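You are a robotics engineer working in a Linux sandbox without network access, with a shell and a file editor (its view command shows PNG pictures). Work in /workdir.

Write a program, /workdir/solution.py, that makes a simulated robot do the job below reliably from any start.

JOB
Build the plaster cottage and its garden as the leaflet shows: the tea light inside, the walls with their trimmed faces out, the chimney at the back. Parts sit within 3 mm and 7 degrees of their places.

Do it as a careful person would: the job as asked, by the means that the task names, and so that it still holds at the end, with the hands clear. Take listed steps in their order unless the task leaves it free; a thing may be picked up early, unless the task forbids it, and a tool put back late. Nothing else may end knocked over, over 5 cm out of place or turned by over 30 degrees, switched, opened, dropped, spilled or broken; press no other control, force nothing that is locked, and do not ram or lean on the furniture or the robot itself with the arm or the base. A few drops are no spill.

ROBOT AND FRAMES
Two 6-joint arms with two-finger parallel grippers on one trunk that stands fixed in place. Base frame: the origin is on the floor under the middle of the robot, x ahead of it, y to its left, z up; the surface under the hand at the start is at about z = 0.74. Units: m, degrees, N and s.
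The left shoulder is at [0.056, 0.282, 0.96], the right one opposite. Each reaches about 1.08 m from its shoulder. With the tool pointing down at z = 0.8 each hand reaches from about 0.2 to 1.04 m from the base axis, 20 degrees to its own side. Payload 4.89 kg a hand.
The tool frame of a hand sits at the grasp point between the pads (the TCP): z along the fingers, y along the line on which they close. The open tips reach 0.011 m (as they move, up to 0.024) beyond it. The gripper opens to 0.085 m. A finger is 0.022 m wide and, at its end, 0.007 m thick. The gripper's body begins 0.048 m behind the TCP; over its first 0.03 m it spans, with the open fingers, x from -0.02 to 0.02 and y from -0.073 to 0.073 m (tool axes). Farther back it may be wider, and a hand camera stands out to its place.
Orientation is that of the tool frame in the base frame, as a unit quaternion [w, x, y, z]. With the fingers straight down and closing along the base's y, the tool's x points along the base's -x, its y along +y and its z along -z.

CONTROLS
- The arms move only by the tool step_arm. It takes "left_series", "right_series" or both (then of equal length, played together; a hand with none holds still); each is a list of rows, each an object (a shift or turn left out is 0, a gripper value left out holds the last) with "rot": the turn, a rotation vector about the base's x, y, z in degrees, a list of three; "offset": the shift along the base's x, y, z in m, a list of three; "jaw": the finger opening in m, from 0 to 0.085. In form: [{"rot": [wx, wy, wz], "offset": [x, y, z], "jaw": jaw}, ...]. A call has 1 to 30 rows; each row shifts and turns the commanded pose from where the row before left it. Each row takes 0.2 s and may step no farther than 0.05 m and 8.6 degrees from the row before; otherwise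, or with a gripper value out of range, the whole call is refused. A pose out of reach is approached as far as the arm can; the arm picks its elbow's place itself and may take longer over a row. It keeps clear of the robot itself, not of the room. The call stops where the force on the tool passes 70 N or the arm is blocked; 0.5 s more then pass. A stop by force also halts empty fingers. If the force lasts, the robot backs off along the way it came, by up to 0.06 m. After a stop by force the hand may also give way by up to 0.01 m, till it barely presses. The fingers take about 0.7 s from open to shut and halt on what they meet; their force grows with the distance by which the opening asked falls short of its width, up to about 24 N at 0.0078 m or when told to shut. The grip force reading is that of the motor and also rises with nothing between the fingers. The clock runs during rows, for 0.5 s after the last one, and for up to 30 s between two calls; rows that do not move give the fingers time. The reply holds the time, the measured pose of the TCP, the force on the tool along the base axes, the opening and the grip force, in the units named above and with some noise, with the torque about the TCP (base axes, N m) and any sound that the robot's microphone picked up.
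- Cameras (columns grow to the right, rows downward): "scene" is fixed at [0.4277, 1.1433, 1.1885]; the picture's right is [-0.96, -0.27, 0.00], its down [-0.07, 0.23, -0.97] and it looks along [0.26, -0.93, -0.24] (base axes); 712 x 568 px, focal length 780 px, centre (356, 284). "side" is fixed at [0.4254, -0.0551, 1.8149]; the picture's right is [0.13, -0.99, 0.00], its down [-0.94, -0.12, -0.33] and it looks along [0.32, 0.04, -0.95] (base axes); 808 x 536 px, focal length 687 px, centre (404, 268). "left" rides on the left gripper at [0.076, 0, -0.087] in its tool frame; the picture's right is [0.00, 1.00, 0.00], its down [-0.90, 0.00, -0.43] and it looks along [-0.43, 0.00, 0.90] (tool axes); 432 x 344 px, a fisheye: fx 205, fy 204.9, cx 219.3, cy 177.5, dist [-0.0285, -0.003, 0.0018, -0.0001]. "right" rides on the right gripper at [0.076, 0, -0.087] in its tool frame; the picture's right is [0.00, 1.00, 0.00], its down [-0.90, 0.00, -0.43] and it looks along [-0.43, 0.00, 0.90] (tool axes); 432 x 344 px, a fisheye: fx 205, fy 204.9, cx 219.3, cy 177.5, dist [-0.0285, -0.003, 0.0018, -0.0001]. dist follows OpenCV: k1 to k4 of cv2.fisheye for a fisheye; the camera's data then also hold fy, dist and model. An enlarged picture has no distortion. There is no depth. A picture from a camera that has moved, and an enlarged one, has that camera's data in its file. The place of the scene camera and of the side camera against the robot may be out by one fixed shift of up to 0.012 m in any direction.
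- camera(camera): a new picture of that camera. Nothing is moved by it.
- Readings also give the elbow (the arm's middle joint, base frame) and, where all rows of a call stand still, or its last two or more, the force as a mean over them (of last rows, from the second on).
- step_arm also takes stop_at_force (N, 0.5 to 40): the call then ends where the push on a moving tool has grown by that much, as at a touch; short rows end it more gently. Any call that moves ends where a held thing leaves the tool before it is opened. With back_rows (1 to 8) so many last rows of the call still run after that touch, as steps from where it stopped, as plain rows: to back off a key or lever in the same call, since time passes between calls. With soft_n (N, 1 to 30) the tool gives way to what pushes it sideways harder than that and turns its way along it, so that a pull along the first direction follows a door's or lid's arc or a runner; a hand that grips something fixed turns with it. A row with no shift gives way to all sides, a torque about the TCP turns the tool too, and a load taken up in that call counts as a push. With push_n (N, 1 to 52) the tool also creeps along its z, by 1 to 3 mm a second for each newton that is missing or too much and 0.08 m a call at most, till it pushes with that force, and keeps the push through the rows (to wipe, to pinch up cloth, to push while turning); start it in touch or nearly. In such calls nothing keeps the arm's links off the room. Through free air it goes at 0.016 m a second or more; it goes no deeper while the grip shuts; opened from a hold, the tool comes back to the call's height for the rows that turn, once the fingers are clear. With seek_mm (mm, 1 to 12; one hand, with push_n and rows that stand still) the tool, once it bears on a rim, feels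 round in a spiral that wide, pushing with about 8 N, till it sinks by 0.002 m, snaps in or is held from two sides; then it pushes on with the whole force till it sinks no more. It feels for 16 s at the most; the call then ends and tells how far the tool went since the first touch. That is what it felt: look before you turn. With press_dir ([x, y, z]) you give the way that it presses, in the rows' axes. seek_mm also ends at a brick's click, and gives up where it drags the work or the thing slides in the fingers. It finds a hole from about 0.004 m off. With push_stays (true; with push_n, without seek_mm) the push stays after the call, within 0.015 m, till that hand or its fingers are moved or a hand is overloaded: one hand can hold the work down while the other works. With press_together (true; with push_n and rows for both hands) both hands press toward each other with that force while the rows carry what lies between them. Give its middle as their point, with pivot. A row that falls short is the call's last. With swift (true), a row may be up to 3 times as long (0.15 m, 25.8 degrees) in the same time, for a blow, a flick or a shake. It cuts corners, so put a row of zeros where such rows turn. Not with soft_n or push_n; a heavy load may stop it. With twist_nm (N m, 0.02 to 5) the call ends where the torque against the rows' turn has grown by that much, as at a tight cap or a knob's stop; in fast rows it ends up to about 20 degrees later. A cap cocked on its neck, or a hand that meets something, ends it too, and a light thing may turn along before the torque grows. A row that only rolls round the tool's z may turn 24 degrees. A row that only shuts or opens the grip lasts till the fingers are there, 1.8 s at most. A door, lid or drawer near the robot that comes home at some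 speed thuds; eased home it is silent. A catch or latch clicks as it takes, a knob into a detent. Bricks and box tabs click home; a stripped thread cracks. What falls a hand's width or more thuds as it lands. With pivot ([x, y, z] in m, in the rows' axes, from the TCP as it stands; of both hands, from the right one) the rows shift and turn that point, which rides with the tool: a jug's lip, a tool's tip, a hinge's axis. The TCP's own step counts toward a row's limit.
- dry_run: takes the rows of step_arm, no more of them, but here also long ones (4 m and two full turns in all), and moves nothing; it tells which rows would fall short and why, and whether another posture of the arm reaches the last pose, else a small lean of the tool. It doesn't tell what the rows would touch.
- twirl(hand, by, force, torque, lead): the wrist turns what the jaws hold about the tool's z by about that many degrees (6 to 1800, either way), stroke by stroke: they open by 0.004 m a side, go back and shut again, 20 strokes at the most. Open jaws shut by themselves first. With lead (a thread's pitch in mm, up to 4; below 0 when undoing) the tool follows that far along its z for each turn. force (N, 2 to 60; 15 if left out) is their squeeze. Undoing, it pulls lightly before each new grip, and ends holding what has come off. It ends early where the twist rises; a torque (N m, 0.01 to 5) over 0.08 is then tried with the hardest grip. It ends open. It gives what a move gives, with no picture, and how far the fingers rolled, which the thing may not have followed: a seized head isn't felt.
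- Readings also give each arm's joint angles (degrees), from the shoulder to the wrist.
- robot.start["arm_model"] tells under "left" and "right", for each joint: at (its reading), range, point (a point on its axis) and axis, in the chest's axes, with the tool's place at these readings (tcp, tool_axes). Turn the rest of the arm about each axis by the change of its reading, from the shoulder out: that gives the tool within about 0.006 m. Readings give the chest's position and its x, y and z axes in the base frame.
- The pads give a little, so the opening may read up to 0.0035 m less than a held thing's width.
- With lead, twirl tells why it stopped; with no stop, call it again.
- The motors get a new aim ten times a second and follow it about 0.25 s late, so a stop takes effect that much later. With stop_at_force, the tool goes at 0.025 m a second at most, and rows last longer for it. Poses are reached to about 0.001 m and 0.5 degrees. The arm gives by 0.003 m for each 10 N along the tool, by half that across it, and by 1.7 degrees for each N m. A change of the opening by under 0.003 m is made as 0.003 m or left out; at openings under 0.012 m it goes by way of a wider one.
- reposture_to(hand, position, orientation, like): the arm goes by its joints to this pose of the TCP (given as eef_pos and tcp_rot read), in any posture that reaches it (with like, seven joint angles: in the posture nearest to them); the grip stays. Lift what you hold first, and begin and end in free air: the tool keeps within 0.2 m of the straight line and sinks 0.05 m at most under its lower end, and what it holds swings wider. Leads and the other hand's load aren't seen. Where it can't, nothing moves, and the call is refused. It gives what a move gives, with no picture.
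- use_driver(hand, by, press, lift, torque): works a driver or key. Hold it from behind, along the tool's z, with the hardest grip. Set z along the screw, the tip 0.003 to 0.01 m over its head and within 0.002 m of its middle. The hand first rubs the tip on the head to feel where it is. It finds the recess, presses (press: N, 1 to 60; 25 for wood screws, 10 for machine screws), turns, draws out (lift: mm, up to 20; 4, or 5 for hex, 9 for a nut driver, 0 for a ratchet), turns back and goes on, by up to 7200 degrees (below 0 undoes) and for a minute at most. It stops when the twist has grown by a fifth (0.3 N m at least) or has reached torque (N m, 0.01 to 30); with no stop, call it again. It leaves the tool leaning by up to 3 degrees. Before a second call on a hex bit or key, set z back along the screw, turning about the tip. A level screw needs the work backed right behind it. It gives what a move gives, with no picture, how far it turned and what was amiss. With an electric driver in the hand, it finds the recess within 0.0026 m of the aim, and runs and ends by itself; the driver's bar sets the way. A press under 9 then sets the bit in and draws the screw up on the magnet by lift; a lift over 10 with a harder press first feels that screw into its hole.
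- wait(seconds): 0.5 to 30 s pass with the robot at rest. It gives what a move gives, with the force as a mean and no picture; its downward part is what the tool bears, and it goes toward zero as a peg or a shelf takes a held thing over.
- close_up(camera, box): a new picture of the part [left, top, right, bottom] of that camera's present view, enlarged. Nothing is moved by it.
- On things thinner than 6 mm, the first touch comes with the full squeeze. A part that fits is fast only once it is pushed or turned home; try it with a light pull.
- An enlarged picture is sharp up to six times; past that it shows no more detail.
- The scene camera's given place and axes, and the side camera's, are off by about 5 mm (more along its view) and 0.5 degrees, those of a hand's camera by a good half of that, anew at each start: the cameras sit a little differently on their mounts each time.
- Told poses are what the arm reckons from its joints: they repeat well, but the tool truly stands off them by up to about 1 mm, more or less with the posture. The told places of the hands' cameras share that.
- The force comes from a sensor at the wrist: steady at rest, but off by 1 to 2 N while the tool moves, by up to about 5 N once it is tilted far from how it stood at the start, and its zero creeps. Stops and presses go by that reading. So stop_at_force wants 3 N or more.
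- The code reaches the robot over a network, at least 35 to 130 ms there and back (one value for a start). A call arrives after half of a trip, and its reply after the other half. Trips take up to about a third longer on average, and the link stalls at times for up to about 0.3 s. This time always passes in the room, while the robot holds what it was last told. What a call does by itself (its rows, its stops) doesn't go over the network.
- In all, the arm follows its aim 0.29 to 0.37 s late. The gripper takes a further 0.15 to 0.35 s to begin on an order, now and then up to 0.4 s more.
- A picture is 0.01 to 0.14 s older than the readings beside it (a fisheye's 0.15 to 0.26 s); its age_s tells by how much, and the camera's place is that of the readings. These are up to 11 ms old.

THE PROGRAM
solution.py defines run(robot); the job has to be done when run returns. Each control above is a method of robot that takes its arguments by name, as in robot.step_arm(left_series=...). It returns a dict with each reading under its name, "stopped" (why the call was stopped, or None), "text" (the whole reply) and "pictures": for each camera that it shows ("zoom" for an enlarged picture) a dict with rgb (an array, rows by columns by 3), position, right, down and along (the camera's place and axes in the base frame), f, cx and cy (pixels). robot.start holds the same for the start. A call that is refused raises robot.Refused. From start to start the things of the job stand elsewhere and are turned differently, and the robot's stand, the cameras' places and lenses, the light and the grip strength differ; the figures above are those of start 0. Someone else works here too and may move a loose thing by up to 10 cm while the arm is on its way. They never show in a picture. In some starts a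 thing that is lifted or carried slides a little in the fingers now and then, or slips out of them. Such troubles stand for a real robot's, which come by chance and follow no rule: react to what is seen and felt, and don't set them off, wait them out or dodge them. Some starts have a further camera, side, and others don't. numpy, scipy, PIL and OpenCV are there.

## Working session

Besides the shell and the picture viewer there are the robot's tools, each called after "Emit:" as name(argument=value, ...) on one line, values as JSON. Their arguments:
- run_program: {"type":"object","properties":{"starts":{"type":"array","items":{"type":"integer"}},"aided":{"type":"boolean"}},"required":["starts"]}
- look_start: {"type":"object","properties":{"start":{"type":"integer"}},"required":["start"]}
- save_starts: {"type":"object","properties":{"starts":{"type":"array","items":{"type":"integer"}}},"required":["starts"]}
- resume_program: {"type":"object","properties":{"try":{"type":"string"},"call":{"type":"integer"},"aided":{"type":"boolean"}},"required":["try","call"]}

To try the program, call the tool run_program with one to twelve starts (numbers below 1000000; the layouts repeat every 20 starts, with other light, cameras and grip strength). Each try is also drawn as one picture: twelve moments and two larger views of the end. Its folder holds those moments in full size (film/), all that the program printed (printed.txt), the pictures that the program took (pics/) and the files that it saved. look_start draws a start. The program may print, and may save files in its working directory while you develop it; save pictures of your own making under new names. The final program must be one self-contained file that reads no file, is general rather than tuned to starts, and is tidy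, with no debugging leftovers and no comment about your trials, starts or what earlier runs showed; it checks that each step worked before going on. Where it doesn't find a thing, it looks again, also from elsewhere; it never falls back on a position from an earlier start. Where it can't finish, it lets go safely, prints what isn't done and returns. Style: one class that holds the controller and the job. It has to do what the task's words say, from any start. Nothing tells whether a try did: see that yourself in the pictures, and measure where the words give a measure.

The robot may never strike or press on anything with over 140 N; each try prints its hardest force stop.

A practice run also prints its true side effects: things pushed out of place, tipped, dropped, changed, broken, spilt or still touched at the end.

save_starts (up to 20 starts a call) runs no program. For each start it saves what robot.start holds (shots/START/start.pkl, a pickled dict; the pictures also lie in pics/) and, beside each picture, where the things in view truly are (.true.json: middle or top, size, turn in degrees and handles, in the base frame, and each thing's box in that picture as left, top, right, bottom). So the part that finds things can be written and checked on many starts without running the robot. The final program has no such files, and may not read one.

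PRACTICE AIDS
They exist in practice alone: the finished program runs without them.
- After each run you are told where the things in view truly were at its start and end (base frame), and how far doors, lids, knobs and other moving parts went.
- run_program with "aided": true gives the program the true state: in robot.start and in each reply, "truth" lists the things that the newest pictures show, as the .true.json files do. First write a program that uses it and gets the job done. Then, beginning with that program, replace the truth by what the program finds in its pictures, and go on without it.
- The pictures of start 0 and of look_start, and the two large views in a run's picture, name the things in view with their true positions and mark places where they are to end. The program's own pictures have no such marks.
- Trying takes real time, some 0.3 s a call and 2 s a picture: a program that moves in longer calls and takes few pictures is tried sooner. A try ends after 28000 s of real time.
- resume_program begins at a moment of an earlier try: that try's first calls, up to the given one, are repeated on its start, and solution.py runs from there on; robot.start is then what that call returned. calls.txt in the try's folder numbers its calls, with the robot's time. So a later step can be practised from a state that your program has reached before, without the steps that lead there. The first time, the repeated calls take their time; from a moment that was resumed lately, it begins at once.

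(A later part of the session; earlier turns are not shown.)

View /workdir/m.png

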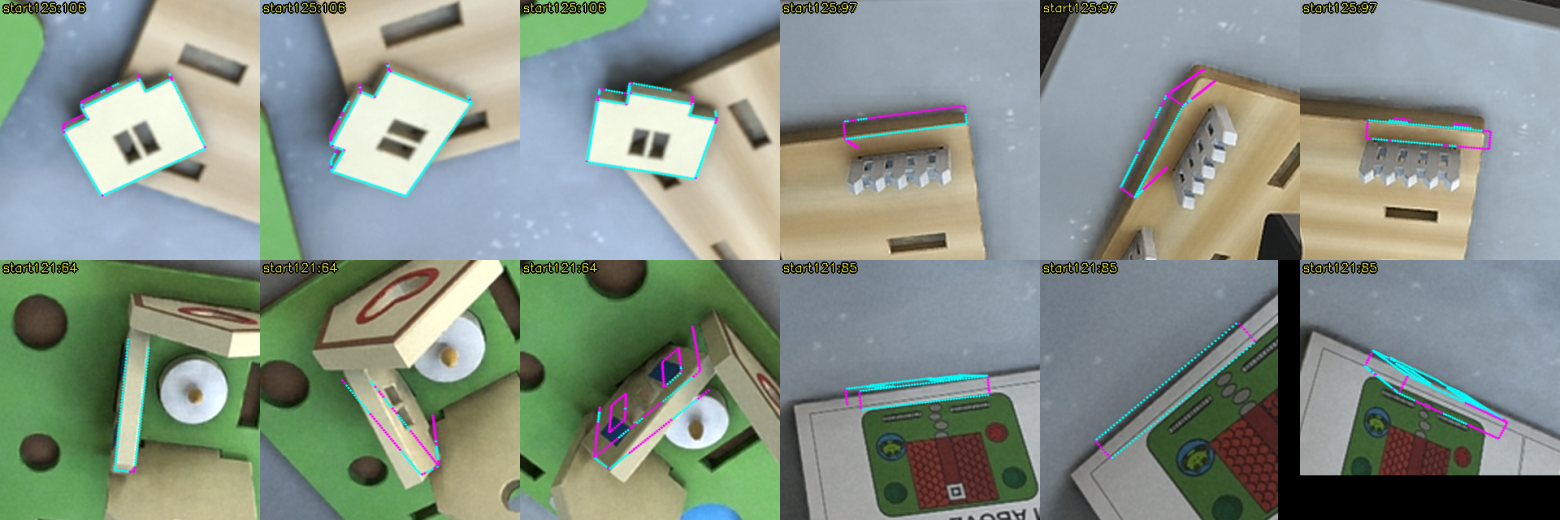

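```bash
cd /workdir && wc -l src/*.py && cat src/a_geom.py src/b_models.py
```

```text
  204 src/a_geom.py
  182 src/b_models.py
  309 src/c_vision.py
  198 src/d_find.py
   98 src/e_arm.py
  128 src/f_plan.py
  214 src/h_robot.py
  218 src/i_look.py
  286 src/j_job.py
 1837 total
"""Builds the plaster cottage and its garden with two arms and their hand cameras.

Every thing is a small solid model. Colours say roughly where it stands and its edges say exactly
where. For each part a planner picks a hand and a grip that reach both ends of the move clear of
everything else, by way of a resting place where no single grip does.
"""
from functools import lru_cache
from itertools import permutations, product, takewhile
from types import SimpleNamespace as Record

import cv2
import numpy as np
from scipy.spatial import ConvexHull
from scipy.spatial.transform import Rotation

MM = 0.001
DEG = np.pi / 180
X, Y, UP = np.eye(3)
HANDS = ("right", "left")


# ---------------------------------------------------------------- poses (4 x 4 matrices)

def pose(position=(0, 0, 0), turn=(0, 0, 0)):
    result = np.eye(4)
    result[:3, :3] = Rotation.from_rotvec(np.array(turn, float)).as_matrix()
    result[:3, 3] = position
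    return result


def upright(x, y, z, yaw=0.0):
    return pose((x, y, z), (0, 0, yaw))


def invert(frame):
    return np.linalg.inv(frame)


def carry(frame, points):
    return np.asarray(points) @ frame[:3, :3].T + frame[:3, 3]


def shifted(frame, offset):
    return pose(offset) @ frame


def turn_between(first, second):
    """Rotation vector, in outer axes, that takes the first pose to the second."""
    return Rotation.from_matrix(second[:3, :3] @ first[:3, :3].T).as_rotvec()


def blend(first, second, share):
    result = pose(turn=turn_between(first, second) * share) @ first
    result[:3, 3] = first[:3, 3] + (second - first)[:3, 3] * share
    return result


def heading(frame):
    return np.arctan2(frame[1, 0], frame[0, 0])


def tilt_of(frame):
    return np.arccos(np.clip(frame[2, 2], -1, 1))


def way_up(tool):
    """The steepest way that leaves what lies between the pads untouched."""
    return unit(UP - tool[:3, 1] * tool[2, 1])


def wrap(angle, period=2 * np.pi):
    return (angle + period / 2) % period - period / 2


def length(vectors):
    return np.linalg.norm(vectors, axis=-1)


def unit(vectors):
    return vectors / np.maximum(length(vectors), 1e-12)[..., None]


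def pointing_down(yaw=0.0, lean=0.0):
    """Tool axes with the camera toward the robot at yaw 0; lean swings the fingers away from the camera."""
    return pose(turn=(0, 0, yaw)) @ pose(turn=(0, np.pi - lean, 0))


# ---------------------------------------------------------------- solid models (drawn in mm, kept in m)

def box(xs, ys, zs):
    return np.array(list(product(xs, ys, zs)), float)


def slab(outline, ys):
    return np.array([(x, y, z) for x, z in outline for y in ys], float)


def post(outline, zs):
    return np.array([(x, y, z) for x, y in outline for z in zs], float)


def oval(x, y, rx, ry=None, count=32):
    angles = np.arange(count) * 2 * np.pi / count
    return np.c_[x + rx * np.cos(angles), y + (ry or rx) * np.sin(angles)]


def oblong(x, y, half_x, half_y, corner=0.0):
    signs = [(1, 1), (-1, 1), (-1, -1), (1, -1)]
    steps = np.linspace(0, np.pi / 2, 7) if corner else [0.0]
    return np.array([(x + sx * (half_x - corner) + corner * np.cos(k * np.pi / 2 + a),
                      y + sy * (half_y - corner) + corner * np.sin(k * np.pi / 2 + a))
                     for k, (sx, sy) in enumerate(signs) for a in steps])


def lathe(profile):
    return np.vstack([post(oval(0, 0, radius), [z]) for radius, z in profile])


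def ring_edges(points, normal):
    """Edges (from, to, normal, normal, only as an outline) of a flat painted figure."""
    return [(a, b, normal, normal, False) for a, b in zip(points, np.roll(points, -1, axis=0))]


def hull_planes(points):
    """Rows (normal, offset) of the faces of a convex piece; negative values are inside."""
    return np.unique(np.round(ConvexHull(points).equations, 6), axis=0)


def outside(planes, points):
    """Roughly how far points lie outside a convex piece."""
    return (points @ planes[:, :3].T + planes[:, 3]).max(axis=-1)


def hull_edges(points):
    hull = ConvexHull(points)
    edges = []
    for face, (corners, neighbours) in enumerate(zip(hull.simplices, hull.neighbors)):
        for k, other in enumerate(neighbours):
            first, second = hull.equations[face, :3], hull.equations[other, :3]
            if other > face and first @ second < np.cos(DEG):
                a, b = points[np.delete(corners, k)]
                edges.append((a, b, first, second, first @ second > np.cos(40 * DEG)))
    return edges


def sample_edges(edges, spacing):
    """Rows (point, direction, normal, normal, only as an outline) spread along the edges."""
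    rows = []
    for a, b, first, second, outline_only in edges:
        a, b = np.array(a, float), np.array(b, float)
        count = max(1, round(length(b - a) / spacing))
        rows += [np.r_[a + (b - a) * (k + 0.5) / count, unit(b - a), first, second, outline_only] for k in range(count)]
    return np.array(rows).reshape(-1, 13)


def sample_faces(points, count):
    """Rows (point, normal) spread over the surface of a convex piece."""
    hull = ConvexHull(points)
    corners = points[hull.simplices]
    areas = length(np.cross(corners[:, 1] - corners[:, 0], corners[:, 2] - corners[:, 0]))
    faces = np.searchsorted(np.cumsum(areas) / areas.sum(), (np.arange(count) + 0.5) / count)
    shares = np.random.default_rng(0).dirichlet((1, 1, 1), count)
    return np.c_[np.einsum("nk,nkd->nd", shares, corners[faces]), hull.equations[faces, :3]]


def spots(points, normal):
    return np.c_[points, np.tile(normal, (len(points), 1))]


def make_solid(pieces):
    """The faces of convex pieces, with a ball round each."""
    centres = np.array([(piece.min(axis=0) + piece.max(axis=0)) / 2 for piece in pieces])
    return Record(planes=[hull_planes(piece) for piece in pieces], centres=centres,
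                  radii=np.array([length(piece - centre).max() for piece, centre in zip(pieces, centres)]))


def make_shape(pieces, spacing, colours=(), painted=(), drawn=(), bulk=(), rounded=False):
    """A model of convex pieces.

    colours names the colour of the first pieces, painted adds (colour, spots) and drawn further edges;
    the pieces in bulk take up room but lend no edges, and a rounded thing shows only its outline.
    """
    planes = [hull_planes(piece) for piece in pieces]

    def on_the_surface(rows, index):
        for other, faces in enumerate(planes):
            if other != index:
                rows = rows[outside(faces, rows[:, :3]) > 0.05]
        return rows

    edges = np.vstack([on_the_surface(sample_edges(hull_edges(piece), spacing), k) for k, piece in enumerate(pieces)]
                      + [sample_edges(drawn, spacing)])
    marks = {}
    for k, colour in enumerate(colours):
        marks.setdefault(colour, []).append(on_the_surface(sample_faces(pieces[k], 160), k))
    for colour, rows in painted:
        marks.setdefault(colour, []).append(rows)
    pieces = [piece * MM for piece in (*pieces, *bulk)]
    corners = np.vstack(pieces)
    middle = (corners.min(axis=0) + corners.max(axis=0)) / 2
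    return Record(points=edges[:, :3] * MM, directions=edges[:, 3:6], first=edges[:, 6:9], second=edges[:, 9:12],
                  outline_only=(edges[:, 12] > 0) | rounded, pieces=pieces, solid=make_solid(pieces),
                  marks={colour: np.vstack(rows) * [MM, MM, MM, 1, 1, 1] for colour, rows in marks.items()},
                  corners=corners, middle=middle, radius=length(corners - middle).max())


# ---------------------------------------------------------------- the kit
# A thing's origin is the middle of its foot. A panel is wide along x and has its trimmed face toward -y;
# the base has its path toward -y, the roof its peg toward +y and the frog its eyes toward +y.

PLATE, POND, FLOOR = 16.0, 12.0, 8.0
SLOT_SIZES = {"gable": (23, 6), "wall": (19, 6), "fence": (26, 5)}
RIDGE_TOP, ROOF_SEAT, PEG = 71.0, 53.5, 34.0
LEAFLET_LEAN = 30 * DEG
FRONT = np.array([0.0, -1.0, 0.0])

# Each place of the leaflet: kind of part, then x, y, z (mm) and turn (degrees) on the base.
PLACES = {
    "tea light": ("light", 0, 28, FLOOR, 0),
    "back gable": ("heart gable", 0, 68, FLOOR, 180),
    "front gable": ("door gable", 0, -12, FLOOR, 0),
    "left wall": ("wall", -35, 28, FLOOR, -90),
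    "right wall": ("wall", 35, 28, FLOOR, 90),
    "roof": ("roof", 0, 28, ROOF_SEAT, 0),
    "chimney": ("chimney", 0, 28 + PEG, ROOF_SEAT + RIDGE_TOP, 0),
    "left tree": ("tree", -86, 52, FLOOR, 0),
    "right tree": ("tree", 86, 52, FLOOR, 0),
    "frog": ("frog", 78, -22, POND, 0),
    "toadstool": ("toadstool", -80, -22, FLOOR, 0),
    "left fence": ("fence", -52, -70, FLOOR, 0),
    "right fence": ("fence", 52, -70, FLOOR, 0),
}
RACK_SLOTS = [(size, x, y) for size, y in (("gable", 65), ("wall", 0), ("fence", -65)) for x in (56, -56)]


def base_shape():
    slots = [oblong(0, y, 23, 6) for y in (68, -12)] + [oblong(x, 28, 6, 19) for x in (-35, 35)]
    slots += [oblong(x, -70, 26, 5) for x in (-52, 52)]
    holes = slots + [oval(0, 28, 18.8), oval(-86, 52, 14.7), oval(86, 52, 14.7), oval(-80, -22, 11.7)]
    pond = oval(78, -22, 22)
    stones = [oval(1, -29, 10, 6.6), oval(-3, -46, 10.6, 7.1), oval(3, -62, 9.2, 6.1), oval(-1, -77, 9.5, 6.4)]
    drawn = [edge for figure in (*holes, pond, *stones) for edge in ring_edges(post(figure, [PLATE]), UP)]
    lawn = np.array([(x, y) for x in np.linspace(-104, 104, 20) for y in np.linspace(-78, 78, 15)])
    for figure in (*holes, pond, *stones):
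        lawn = lawn[outside(hull_planes(post(figure, (-9, 9))), post(lawn, [0])) > 2]
    painted = [("green", spots(post(lawn, [PLATE]), UP)), ("blue", spots(post(oval(78, -22, 15, 9, 12), [POND]), UP)),
               ("not green", spots(post([figure.mean(axis=0) for figure in (*holes, *stones)], [PLATE - 3]), UP))]
    return make_shape([post(oblong(0, 0, 115, 88, 20), (0, PLATE))], 3, painted=painted, drawn=drawn)


def rack_shape():
    wood = post([(x, y) for x in np.linspace(-93, 93, 12) for y in np.linspace(-78, 78, 10)], [PLATE])
    around = post([(x, y) for x in np.linspace(-108, 108, 13) for y in np.linspace(-93, 93, 11) if abs(x) > 100 or abs(y) > 85], [PLATE])
    drawn = [edge for size, x, y in RACK_SLOTS for edge in ring_edges(post(oblong(x, y, *SLOT_SIZES[size]), [PLATE]), UP)]
    return make_shape([post(oblong(0, 0, 100, 85, 4), (0, PLATE))], 3, drawn=drawn,
                      painted=[("wood", spots(wood, UP)), ("not wood", spots(around, UP))])


def panel_paint(plain, figures, absent=()):
    """Marks for a cream panel whose coloured figures are on its trimmed face; its back shows none of them, nor the absent."""
    return ([(colour, spots(slab(points, [-5]), FRONT)) for colour, points in (("cream", plain), *figures)]
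            + [("not " + colour, spots(slab(points, [5]), -FRONT)) for colour, points in (*figures, *absent)]
            + [("cream", spots(slab(plain, [5]), -FRONT))])


def gable_shape(with_door):
    body = [(-40, 8), (40, 8), (40, 58), (0, 98), (-40, 58)]
    trim = [(-35.3, 12.7), (35.3, 12.7), (35.3, 56), (0, 91.4), (-35.3, 56)]
    door = ("blue", oval(0, 28, 7, 11, 10))
    heart = ("rust", [(side * x, z) for x, z in ((17, 51), (15, 44), (9, 36), (3, 31)) for side in (1, -1)])
    plain = [(side * x, z) for x, z in ((19, 21), (27, 21), (27, 31), (28, 41), (28, 51), (15, 66)) for side in (1, -1)]
    painted = panel_paint(plain, [door], [heart]) if with_door else panel_paint(plain, [heart], [door])
    return make_shape([slab(body, (-5, 5)), box((-22, 22), (-5, 5), (0.3, 8))], 1.5, painted=painted,
                      drawn=ring_edges(slab(trim, [-5.1]), FRONT))


def wall_shape():
    shutters = [oblong(x, 33, 5.5, 12) for x in (-18.5, 18.5)]
    painted = panel_paint(list(product((-29, -15, 0, 15, 29), (13, 51))), [("blue", list(product((-21, -16, 16, 21), (27, 33, 39))))])
    return make_shape([box((-34, 34), (-5, 5), (8, 56)), box((-18, 18), (-5, 5), (0.3, 8))], 1.5, painted=painted,
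                      drawn=[edge for figure in shutters for edge in ring_edges(slab(figure, [-5.1]), FRONT)])


def fence_shape():
    pickets = [slab([(x - 4.5, 8), (x + 4.5, 8), (x + 4.5, 34), (x, 39), (x - 4.5, 34)], (-4, 4)) for x in range(-26, 27, 13)]
    rails = [box((-26, 26), (-4, 4), (8, 13)), box((-26, 26), (-4, 4), (24, 29)), box((-25, 25), (-4, 4), (0.3, 8))]
    return make_shape(pickets + rails, 1.2, ["grey"] * len(pickets))


def roof_shape():
    slopes = [slab([(0, 52.5), (s * 52.5, 0), (s * 57, 0), (s * 57, 4.3), (0, 61.3)], (-54, 54)) for s in (-1, 1)]
    ridge = box((-11, 11), (-54, 54), (51, RIDGE_TOP))
    peg = box((-5, 5), (PEG - 5, PEG + 5), (RIDGE_TOP, 80))
    return make_shape([*slopes, ridge, peg], 2, ["red", "red", "red", "grey"])


def chimney_shape():
    flue = oblong(0, 0, 5.7, 5.7)
    painted = [("dark", spots(post(oblong(0, 0, 2, 2), [28]), UP)), ("grey", spots(post(oblong(0, 0, 9, 9), [28]), UP))]
    return make_shape([box((-10.5, 10.5), (-10.5, 10.5), (0.5, 22)), box((-12.4, 12.4), (-12.4, 12.4), (22, 27.7))], 1,
                      painted=painted, drawn=ring_edges(post(flue, [28]), UP))


def light_shape():
    flame = lathe([(2, 19), (4.2, 23), (4.2, 26), (2.5, 31), (0.6, 35)])
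    return make_shape([flame, lathe([(18, 0), (18, 18.8)])], 1.5, ["amber", "grey"])


def tree_shape():
    crown = lathe([(12, 24), (16.5, 30), (16.5, 48), (11.5, 57), (5, 64)])
    return make_shape([crown, lathe([(14, 0), (14, 14)]), lathe([(5, 14), (5, 24)])], 1.5, ["leaf"], rounded=True)


def toadstool_shape():
    cap = lathe([(16, 20), (16, 27.5), (13, 33), (7, 36)])
    return make_shape([cap, lathe([(11, 0), (11, 12), (9, 20)])], 1.5, ["red"], rounded=True)


def frog_shape():
    outlines = [oval(0, 0, 19.2, 11.3), oval(-5.9, 10.6, 6.2, count=20), oval(5.9, 10.6, 6.2, count=20)]
    return make_shape([post(outline, (0.3, 8.5)) for outline in outlines], 1.2, ["lime"] * 3, rounded=True,
                      bulk=[post(oval(0, 2, 16, 12, 8), (8, 12))])


def leaflet_shape():
    """The origin is the middle of the sheet's lower edge."""
    def on_sheet(points, behind=0):
        return carry(pose(turn=(-LEAFLET_LEAN, 0, 0)), slab(points, np.atleast_1d(behind)))

    facing = carry(pose(turn=(-LEAFLET_LEAN, 0, 0)), FRONT)
    lawns = [(x + dx, z + dz) for x, z in ((-148, 215), (-52, 198), (52, 204), (154, 204), (-147, 113), (53, 113), (153, 113),
                                           (-147, 23), (-20, 28), (125, 22)) for dx, dz in ((-22, 10), (0, 0), (22, 10))]
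    paper = [(x, z) for x in (-100, 0, 100) for z in (95, 125, 160, 255)] + [(-50, 125), (-95, 40), (50, 40), (195, 50)]
    figures = (("pale green", lawns), ("not pale green", paper), ("red", [(115, 60), (135, 60), (-20, 60), (-142, 148)]))
    return make_shape([on_sheet(oblong(0, 154, 210, 154), (0, 2))], 6,
                      painted=[(colour, spots(on_sheet(points), facing)) for colour, points in figures])


SHAPES = {"base": base_shape(), "rack": rack_shape(), "leaflet": leaflet_shape(), "door gable": gable_shape(True),
          "heart gable": gable_shape(False), "wall": wall_shape(), "fence": fence_shape(), "roof": roof_shape(),
          "chimney": chimney_shape(), "light": light_shape(), "tree": tree_shape(), "toadstool": toadstool_shape(),
          "frog": frog_shape()}


# ---------------------------------------------------------------- the gripper (tool axes)

PAD_HALF, WIDEST = 11 * MM, 85 * MM
CAMERA_PLACE = np.array([0.076, 0, -0.087])


def tip_reach(opening):
    """How far the finger tips reach beyond the TCP."""
    return np.sqrt(0.0575 ** 2 - (opening / 2 - 0.0057) ** 2) - 0.033


def gripper_pieces(opening):
    """Convex pieces of the hand at this opening, the two pads first."""
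    inner, tip = opening / 2 / MM, tip_reach(opening) / MM
    knuckle = (61 + opening / MM * 0.1, -63 - opening / MM * 0.2)
    pad = [(side * x, tip - back) for x, back in ((8.5, 0), (11, 2.5), (11, 37.5)) for side in (1, -1)]
    outlines = [(7.5, [(inner + 7, tip - 6), (inner + 11, tip - 6), (inner + 13.5, tip - 13), (inner + 14, tip - 37), (inner + 7, tip - 37)]),
                (14, [(inner + 2, tip - 37.5), (inner + 15, tip - 35), (inner + 31, tip - 49), (inner + 31, tip - 57), (inner + 2, tip - 57)]),
                (19.5, [(inner + 1, tip - 42), (inner + 13, tip - 42), (20, -78), (7, -78)]),
                (12, [(inner + 31, tip - 49), knuckle, (knuckle[0] - 8, knuckle[1] - 8), (30, -88), (inner + 20, tip - 52)])]
    pieces = [slab(pad, (side * inner, side * (inner + 7.5))) for side in (1, -1)]
    pieces += [np.array([(x, side * y, z) for y, z in outline for x in (-half, half)])
               for half, outline in outlines for side in (1, -1)]
    pieces += [np.vstack([box((-20, 20), (-36, 36), [-63]), post(oval(0, 0, 39, count=12), (-85, -150))]),
               post(oval(0, 0, 45, count=12), (-150, -290)), box((-62, -35), (-20, 20), (-115, -68)),
               np.vstack([box((58, 100), (-19, 19), (-114, -72)), box([35], (-6, 6), (-120, -100))])]
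    return [piece * MM for piece in pieces]


@lru_cache(maxsize=None)
def gripper_model(millimetres):
    """Points on the hand's skin, and the pieces that its own camera sees."""
    pieces = gripper_pieces(millimetres * MM)
    skin = []
    for k, piece in enumerate(pieces):
        spacing = 4 * MM if k < 4 else 7 * MM if k < 10 else 14 * MM
        skin += [piece, sample_edges(hull_edges(piece), spacing)[:, :3], sample_faces(piece, int(ConvexHull(piece).area / spacing ** 2 / 2))[:, :3]]
    return Record(skin=np.vstack(skin), solid=make_solid(pieces[:11]))


def gripper(opening):
    return gripper_model(round(min(opening, WIDEST) / MM))
```

```bash
cd /workdir && cat src/c_vision.py
```

```text
# ---------------------------------------------------------------- pictures

# Hue (from, to, in degrees) and least saturation of each colour, once the table is made grey.
HUES = {"green": (88, 135, 0.22), "pale green": (60, 140, 0.10), "leaf": (112, 165, 0.30), "lime": (58, 94, 0.45),
        "red": (-22, 19, 0.42), "rust": (-22, 31, 0.35), "amber": (22, 58, 0.28), "wood": (18, 66, 0.13), "cream": (25, 84, 0.13),
        "blue": (185, 240, 0.25)}


def make_view(picture, mount, balance):
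    """A picture with its camera's pose; mount corrects the told pose and balance the colour cast."""
    told = np.eye(4)
    told[:3, :3] = Rotation.from_matrix(np.c_[picture["right"], picture["down"], picture["along"]]).as_matrix()
    told[:3, 3] = picture["position"]
    rgb = np.asarray(picture["rgb"], np.float32) * np.asarray(balance, np.float32)
    tones = cv2.GaussianBlur(rgb @ np.float32([[0.3, 1.0, 0.4], [0.5, -1.0, 0.4], [0.2, 0.0, -0.8]]), (0, 0), 0.8)
    slopes = [cv2.Scharr(tones, cv2.CV_32F, *order, scale=1 / 32) for order in ((1, 0), (0, 1))]
    grain = float(np.median(length(np.dstack(slopes))))
    return Record(rgb=rgb, told=told, camera=told @ mount, slopes=slopes, grain=max(grain, 0.35), masks={},
                  hsv=cv2.cvtColor(cv2.GaussianBlur(rgb, (0, 0), 0.8), cv2.COLOR_RGB2HSV),
                  size=np.array(rgb.shape[1::-1]), focal=np.array([picture["f"], picture.get("fy", picture["f"])]),
                  centre=np.array([picture["cx"], picture["cy"]]) - 0.5,
                  bend=np.array(picture["dist"]) if picture.get("model") == "fisheye" else None)


def bent(angles, bend):
    return angles * np.polyval([*bend[::-1], 1], angles ** 2)


def project(view, points):
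    local = carry(invert(view.camera), points)
    if view.bend is None:
        flat = local[..., :2] / np.maximum(local[..., 2:], 1e-4)
    else:
        flat = unit(local[..., :2]) * bent(np.arctan2(length(local[..., :2]), local[..., 2]), view.bend)[..., None]
    return flat * view.focal + view.centre


def rays(view, pixels):
    flat = (np.asarray(pixels, float) - view.centre) / view.focal
    if view.bend is None:
        angles = np.arctan(length(flat))
    else:
        angles = length(flat)
        for _ in range(8):
            angles = angles + length(flat) - bent(angles, view.bend)
    return np.concatenate([unit(flat) * np.sin(angles)[..., None], np.cos(angles)[..., None]], -1) @ view.camera[:3, :3].T


def on_level(view, pixels, height):
    """Where the rays of the pixels meet a level plane."""
    ways = rays(view, pixels)
    return view.camera[:3, 3] + ways * ((height - view.camera[2, 3]) / np.minimum(ways[..., 2:], -1e-3))


def in_view(view, pixels, border=2):
    return ((pixels > border) & (pixels < view.size - 1 - border)).all(axis=-1)


def read(image, pixels):
    """Values of an image at a table of pixels."""
    return cv2.remap(image, np.asarray(pixels, np.float32), None, cv2.INTER_LINEAR, borderMode=cv2.BORDER_REPLICATE)


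def colour_mask(view, colour):
    """From 0 to 1, how well each pixel has the colour."""
    if colour not in view.masks:
        hue, saturation, value = cv2.split(view.hsv)
        if colour.startswith("not "):
            mask = 1 - colour_mask(view, colour[4:])
        elif colour == "dark":
            mask = np.clip((0.55 - value / cv2.dilate(value, np.ones((3, 3)), iterations=20)) / 0.15, 0, 1)
        elif colour == "grey":
            mask = np.clip((0.30 - saturation) / 0.08, 0, 1) * np.clip((value - 55) / 20, 0, 1)
        else:
            low, high, least = HUES[colour]
            inside = (high - low) / 2 - np.abs(wrap(hue - (low + high) / 2, 360))
            mask = np.clip(inside / 6 + 0.5, 0, 1) * np.clip((saturation / least - 0.75) * 2, 0, 1) * (value > 25)
        view.masks[colour] = mask.astype(np.float32)
    return view.masks[colour]


def covered(eye, points, planes, margin):
    """Which points a convex piece, grown by the margin, hides from the eye."""
    at_point = points @ planes[:, :3].T + planes[:, 3] - margin
    change = (eye - points) @ planes[:, :3].T
    crossing = -at_point / np.where(np.abs(change) < 1e-9, 1e-9, change)
    enter = np.where(change < -1e-9, crossing, 0).max(axis=1)
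    leave = np.where(change >= -1e-9, crossing, 1).min(axis=1)
    return enter < np.minimum(leave, 1)


def hidden(eye, points, blockers):
    """Which points lie behind a blocker (pose, solid, margin)."""
    behind, ways = np.zeros(len(points), bool), unit(points - eye)
    for frame, solid, margin in blockers:
        centres = carry(frame, solid.centres) - eye
        close = length(centres) ** 2 - np.maximum(ways @ centres.T, 0) ** 2 < (solid.radii + 2 * abs(margin)) ** 2
        back = invert(frame)
        for k in np.flatnonzero(close.any(axis=0)):
            chosen = np.flatnonzero(close[:, k] & ~behind)
            behind[chosen] = covered(carry(back, eye), carry(back, points[chosen]), solid.planes[k], margin)
    return behind


def unhidden(view, points, blockers):
    """Which points are in the picture, behind neither the fingers nor a blocker."""
    return in_view(view, project(view, points)) & ~hidden(view.camera[:3, 3], points, (view.fingers, *blockers))


def colour_tally(view, marks, frames, blockers=()):
    """For each colour of a shape's marks and each pose: how many of its spots lie on that colour, and how many are seen."""
    frames = np.asarray(frames)
    tally = []
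    for colour, rows in marks.items():
        if len(rows):
            points = rows[:, :3] @ frames[:, :3, :3].transpose(0, 2, 1) + frames[:, None, :3, 3]
            normals = rows[:, 3:] @ frames[:, :3, :3].transpose(0, 2, 1)
            seen = (unit(view.camera[:3, 3] - points) * normals).sum(axis=-1) > 0.15
            seen[seen] = unhidden(view, points[seen], blockers)
            tally.append([(read(colour_mask(view, colour), project(view, points)) * seen).sum(axis=1), seen.sum(axis=1)])
    return np.swapaxes(tally, 0, 1)


# ---------------------------------------------------------------- fitting a shape to the edges in a picture

INDEPENDENT_SAMPLES = 30
USUAL_SLIDE = np.array([0.4 * MM, 2.6 * MM, 1.0 * DEG])


def visible_edges(view, shape, frame, blockers, wanted=True):
    """The shape's edge samples that the view shows: their points, pixels and normals in the picture."""
    toward = unit(carry(invert(frame), view.camera[:3, 3]) - shape.points)
    first, second = (toward * shape.first).sum(axis=1), (toward * shape.second).sum(axis=1)
    chosen = np.flatnonzero(np.where(shape.outline_only, first * second < 0, np.maximum(first, second) > 0.03) & wanted)
    own = [(frame, shape.solid, -0.1 * MM)] if len(shape.pieces) > 1 else []
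    chosen = chosen[unhidden(view, carry(frame, shape.points[chosen]), [*own, *blockers])]
    points = carry(frame, shape.points[chosen])
    pixels = project(view, points)
    along = project(view, points + shape.directions[chosen] @ frame[:3, :3].T * MM) - pixels
    scale = view.focal[0] * MM / length(points - view.camera[:3, 3])
    keep = length(along) > 0.25 * scale
    return points[keep], pixels[keep], unit(along[keep])[:, ::-1] * [1, -1]


def edge_peaks(view, pixels, normals, reach):
    """Offsets and strengths (0 to 1) of the picture's edges along each normal, one column for each pixel step."""
    steps = np.arange(-reach - 3, reach + 4)
    at = pixels[:, None] + steps[None, :, None] * normals[:, None]
    beside = normals[:, None, ::-1] * [1.5, -1.5]
    dx, dy = (sum(read(slope, at + k * beside) for k in (-1, 0, 1)) / 3 for slope in view.slopes)
    nx, ny = normals[:, None, :1], normals[:, None, 1:]
    across, along = length(dx * nx + dy * ny), length(dy * nx - dx * ny)
    before, here, after = across[:, 2:-4], across[:, 3:-3], across[:, 4:-2]
    sharp = here - np.minimum(across[:, :-6], across[:, 6:]) - view.grain
    peak = (here >= before) & (here > after) & (here > 2 * along[:, 3:-3]) & (sharp > 0) & in_view(view, at[:, 3:-3])
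    offsets = steps[3:-3] + 0.5 * (before - after) / np.minimum(before - 2 * here + after, -1e-6) * peak
    return offsets, np.where(peak, sharp / (np.abs(sharp) + 3 * view.grain), 0)


def motion(view, points, pixels, normals, pivot):
    """Pixels by which each edge sample moves across its edge, for each shift and turn in the pivot's axes."""
    axes = pivot[:3, :3].T
    ways = [np.broadcast_to(axis, points.shape) for axis in axes] + [np.cross(axis, points - pivot[:3, 3]) for axis in axes]
    return np.stack([((project(view, points + 1e-5 * way) - pixels) * normals).sum(axis=1) / 1e-5 for way in ways], axis=1)


def nearest_peaks(offsets, strengths, expected, width):
    """For each sample the offset of its likeliest edge, and a weight that fades with the distance."""
    weights = strengths * np.exp(-0.5 * ((offsets - expected[:, None]) / width) ** 2)
    best = weights.argmax(axis=1)[:, None]
    return np.take_along_axis(offsets, best, 1)[:, 0], np.take_along_axis(weights, best, 1)[:, 0]


def best_guess(offsets, strengths, moves, spans):
    """Of many changes within the spans, the one that lays most samples on edges."""
    count = min(5000, 25 ** len(spans))
    guesses = np.random.default_rng(0).uniform(-1, 1, (count, len(spans))) * spans
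    guesses[0] = 0
    width = max(1.0, 0.7 * float(np.sqrt(((moves * spans) ** 2).sum(axis=1).mean())) / count ** (1 / len(spans)))
    reach = offsets.shape[1] // 2
    worth = np.zeros_like(strengths)
    for step in range(-int(2.5 * width) - 1, int(2.5 * width) + 2):
        worth = np.maximum(worth, np.roll(strengths, step, axis=1) * np.exp(-0.5 * (step / width) ** 2))
    columns = np.clip(np.rint(guesses @ moves.T).astype(int) + reach, 0, 2 * reach)
    scores = worth[np.arange(len(moves)), columns].mean(axis=1) * (1 - 0.03 * ((guesses / spans) ** 2).mean(axis=1))
    return guesses[scores.argmax()], width


def fit(views, shape, start, spans, blockers=(), pivot=None):
    """The pose near start at which the shape's edges lie on those in the views.

    spans gives how far it may shift and turn along the pivot's axes (upright through the shape if left out);
    a span of 0 locks that freedom. share tells how much of the visible edge was found.
    """
    spans = np.array(spans, float)
    free = spans > 0
    pivot = pose(carry(start, shape.middle)) if pivot is None else pivot
    change = np.zeros(6)
    found = Record(pose=start)
    for scope in (1, 0.3, 0, 0):
        edges = [(view, *visible_edges(view, shape, found.pose, blockers)) for view in views]
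        edges = [entry for entry in edges if len(entry[1]) >= 12]
        if not edges:
            return Record(pose=start, share=0.0, count=0, change=np.zeros(6))
        moves = np.vstack([motion(*entry, pivot @ pose(change[:3])) for entry in edges])[:, free]
        reach = int(min(80, np.percentile(np.abs(moves) @ spans[free], 90) * scope)) + 4
        offsets, strengths = np.concatenate([edge_peaks(view, pixels, normals, reach) for view, _, pixels, normals in edges], axis=1)
        step, width = best_guess(offsets, strengths, moves, spans[free] * scope) if scope else (np.zeros(free.sum()), 1.0)
        prior = np.diag((2 / spans[free]) ** 2) * len(moves) / INDEPENDENT_SAMPLES
        for width in (1.5 * width, width, max(0.9, width / 2), max(0.9, width / 2)):
            target, weights = nearest_peaks(offsets, strengths, moves @ step, width)
            step = np.linalg.solve((moves.T * weights) @ moves + prior, (moves.T * weights) @ target - prior @ change[free])
        change[free] += step
        target, weights = nearest_peaks(offsets, strengths, moves @ step, 1.5)
        found = Record(pose=pivot @ pose(change[:3], change[3:]) @ invert(pivot) @ start, change=change,
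                       share=float(np.minimum(weights / 0.5, 1).mean()), count=len(moves))
    return found


def steps_along(profile):
    """Places and strengths (0 to 1) of the sharp steps in a row of colours."""
    slope = length(np.gradient(cv2.GaussianBlur(np.log(profile + 15), (1, 0), 0, sigmaY=0.8), axis=0))
    before, here, after = slope[2:-4], slope[3:-3], slope[4:-2]
    sharp = here - np.maximum(np.minimum(slope[:-6], slope[6:]), np.median(slope))
    peaks = np.flatnonzero((here >= before) & (here > after) & (sharp > 0.35 * here))
    places = peaks + 3 + 0.5 * (before - after)[peaks] / (before - 2 * here + after)[peaks]
    return places, sharp[peaks] / (sharp[peaks] + 0.012)


def fit_edge_on(view, shape, start, pads):
    """The pose of a panel that may have slid and turned between the pads, seen edge on.

    Its corners show as steps in the colours along its edge, and no other step may lie between them.
    """
    middles = (np.abs(shape.directions[:, 1]) > 0.9) & (np.abs(shape.points[:, 1]) < 0.1 * MM)
    corners = carry(invert(pads), visible_edges(view, shape, start, (), middles)[0])
    eye = carry(invert(pads), view.camera[:3, 3]) * [1, 0, 1]

    def bearings(changes):
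        dx, dz, turn = changes.T[..., None]
        x, z = corners[:, 0], corners[:, 2]
        return np.arctan2(x * np.cos(turn) + z * np.sin(turn) + dx - eye[0], z * np.cos(turn) - x * np.sin(turn) + dz - eye[2]) * view.focal[0]

    if len(corners) < 2:
        return Record(pose=start, share=0.0, change=np.zeros(3))
    corners = corners[np.argsort(bearings(np.zeros(3)))]
    known = bearings(np.zeros(3))
    line = np.arange(known[0] - 0.25 * view.focal[0], known[-1] + 0.25 * view.focal[0])
    ways = np.c_[np.sin(line / view.focal[0]), 0 * line, np.cos(line / view.focal[0])]
    strip = eye + (np.interp(line, known, length(corners - eye))[:, None] * ways)[:, None] + box([0], np.linspace(-2.2, 2.2, 11), [0]) * MM
    places, strengths = steps_along(read(view.rgb, project(view, carry(pads, strip))).mean(axis=1))
    places += line[0]
    fine = np.arange(line[0], line[-1], 0.25)
    worth = (strengths * np.exp(-0.5 * ((fine[:, None] - places) / 1.3) ** 2)).max(axis=1, initial=0)
    passed = np.r_[0, np.cumsum(strengths ** 2)]
    changes = box(np.linspace(-6, 6, 31), np.linspace(-4, 20, 61), np.linspace(-12, 12, 61)) * [MM, MM, DEG]
    at = np.sort(bearings(changes), axis=1)
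    strays = np.maximum(passed[np.searchsorted(places, at[:, 1:] - 3)] - passed[np.searchsorted(places, at[:, :-1] + 3)], 0)
    scores = np.interp(at, fine, worth).sum(axis=1) - 0.7 * strays.sum(axis=1) - 0.16 * length(changes / USUAL_SLIDE)
    change = changes[scores.argmax()]
    for _ in range(3):
        at = bearings(change)
        moves = (bearings(change + np.eye(3) * 1e-6) - at).T / 1e-6
        target, weights = nearest_peaks(np.r_[places, 0] - at[:, None], np.r_[strengths, 0], np.zeros(len(at)), 1.5)
        prior = np.diag(0.25 / USUAL_SLIDE ** 2)
        change = change + np.linalg.solve((moves.T * weights) @ moves + prior, (moves.T * weights) @ target - prior @ change)
    return Record(pose=pads @ pose((change[0], 0, change[1]), (0, change[2], 0)) @ invert(pads) @ start, change=change,
                  share=float(np.minimum(weights / 0.5, 1).mean()))


def calibrate(views, shape, frame, mount, table, blockers):
    """The camera's true seat on its hand, and the shape's pose, from several views of it standing on the table."""
    prior = np.diag(1 / np.array([3 * MM] * 3 + [0.4 * DEG] * 3 + [0.05, 0.05, 1.0 * MM, 1e-6, 1e-6, 0.2]) ** 2)
    sightings = []
    for view in views:
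        view.camera = view.told @ mount
        seen = fit([view], shape, frame, [9 * MM, 9 * MM, 5 * MM, 0, 0, 2 * DEG], blockers).pose
        seen = fit([view], shape, seen, [1.5 * MM, 1.5 * MM, 3 * MM, DEG, DEG, DEG / 2], blockers)
        if seen.share > 0.4:
            points, pixels, normals = visible_edges(view, shape, seen.pose, blockers)
            target, weights = nearest_peaks(*edge_peaks(view, pixels, normals, 4), np.zeros(len(points)), 1.0)
            sightings.append((view, carry(invert(seen.pose), points), pixels + normals * target[:, None], normals, weights))
    for _ in range(4 if sightings else 0):
        known = np.r_[mount[:3, 3], turn_between(np.eye(4), mount), 0, 0, frame[2, 3] - table, np.cross(UP, frame[:3, 2])[:2], 0]
        matrix, side = prior.copy(), -prior @ known
        for view, local, goal, normals, weights in sightings:
            view.camera = view.told @ mount
            points = carry(frame, local)
            pixels = project(view, points)
            moves = np.c_[-motion(view, points, pixels, normals, view.camera), motion(view, points, pixels, normals, pose(frame[:3, 3]))]
            weights = weights * 150 / weights.sum()
            matrix += (moves.T * weights) @ moves
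            side += (moves.T * weights) @ ((goal - pixels) * normals).sum(axis=1)
        step = np.linalg.solve(matrix, side)
        mount = mount @ pose(step[:3], step[3:6])
        frame = pose(frame[:3, 3] + step[6:9], step[9:]) @ pose(-frame[:3, 3]) @ frame
    return mount, frame


def colour_balance(view, table, tint):
    """Gains for red, green and blue that give the table its usual tint."""
    pixels = project(view, box(np.linspace(0.58, 1.0, 22), np.linspace(-0.55, 0.55, 56), [table]))
    colours = read(view.rgb, pixels[in_view(view, pixels, 30)][None])[0]
    colours = colours[(colours.min(axis=1) > 50) & (colours.max(axis=1) < 250)]
    if len(colours) < 50:
        return np.ones(3)
    return tint / np.median(colours / colours[:, 1:2], axis=0)
```

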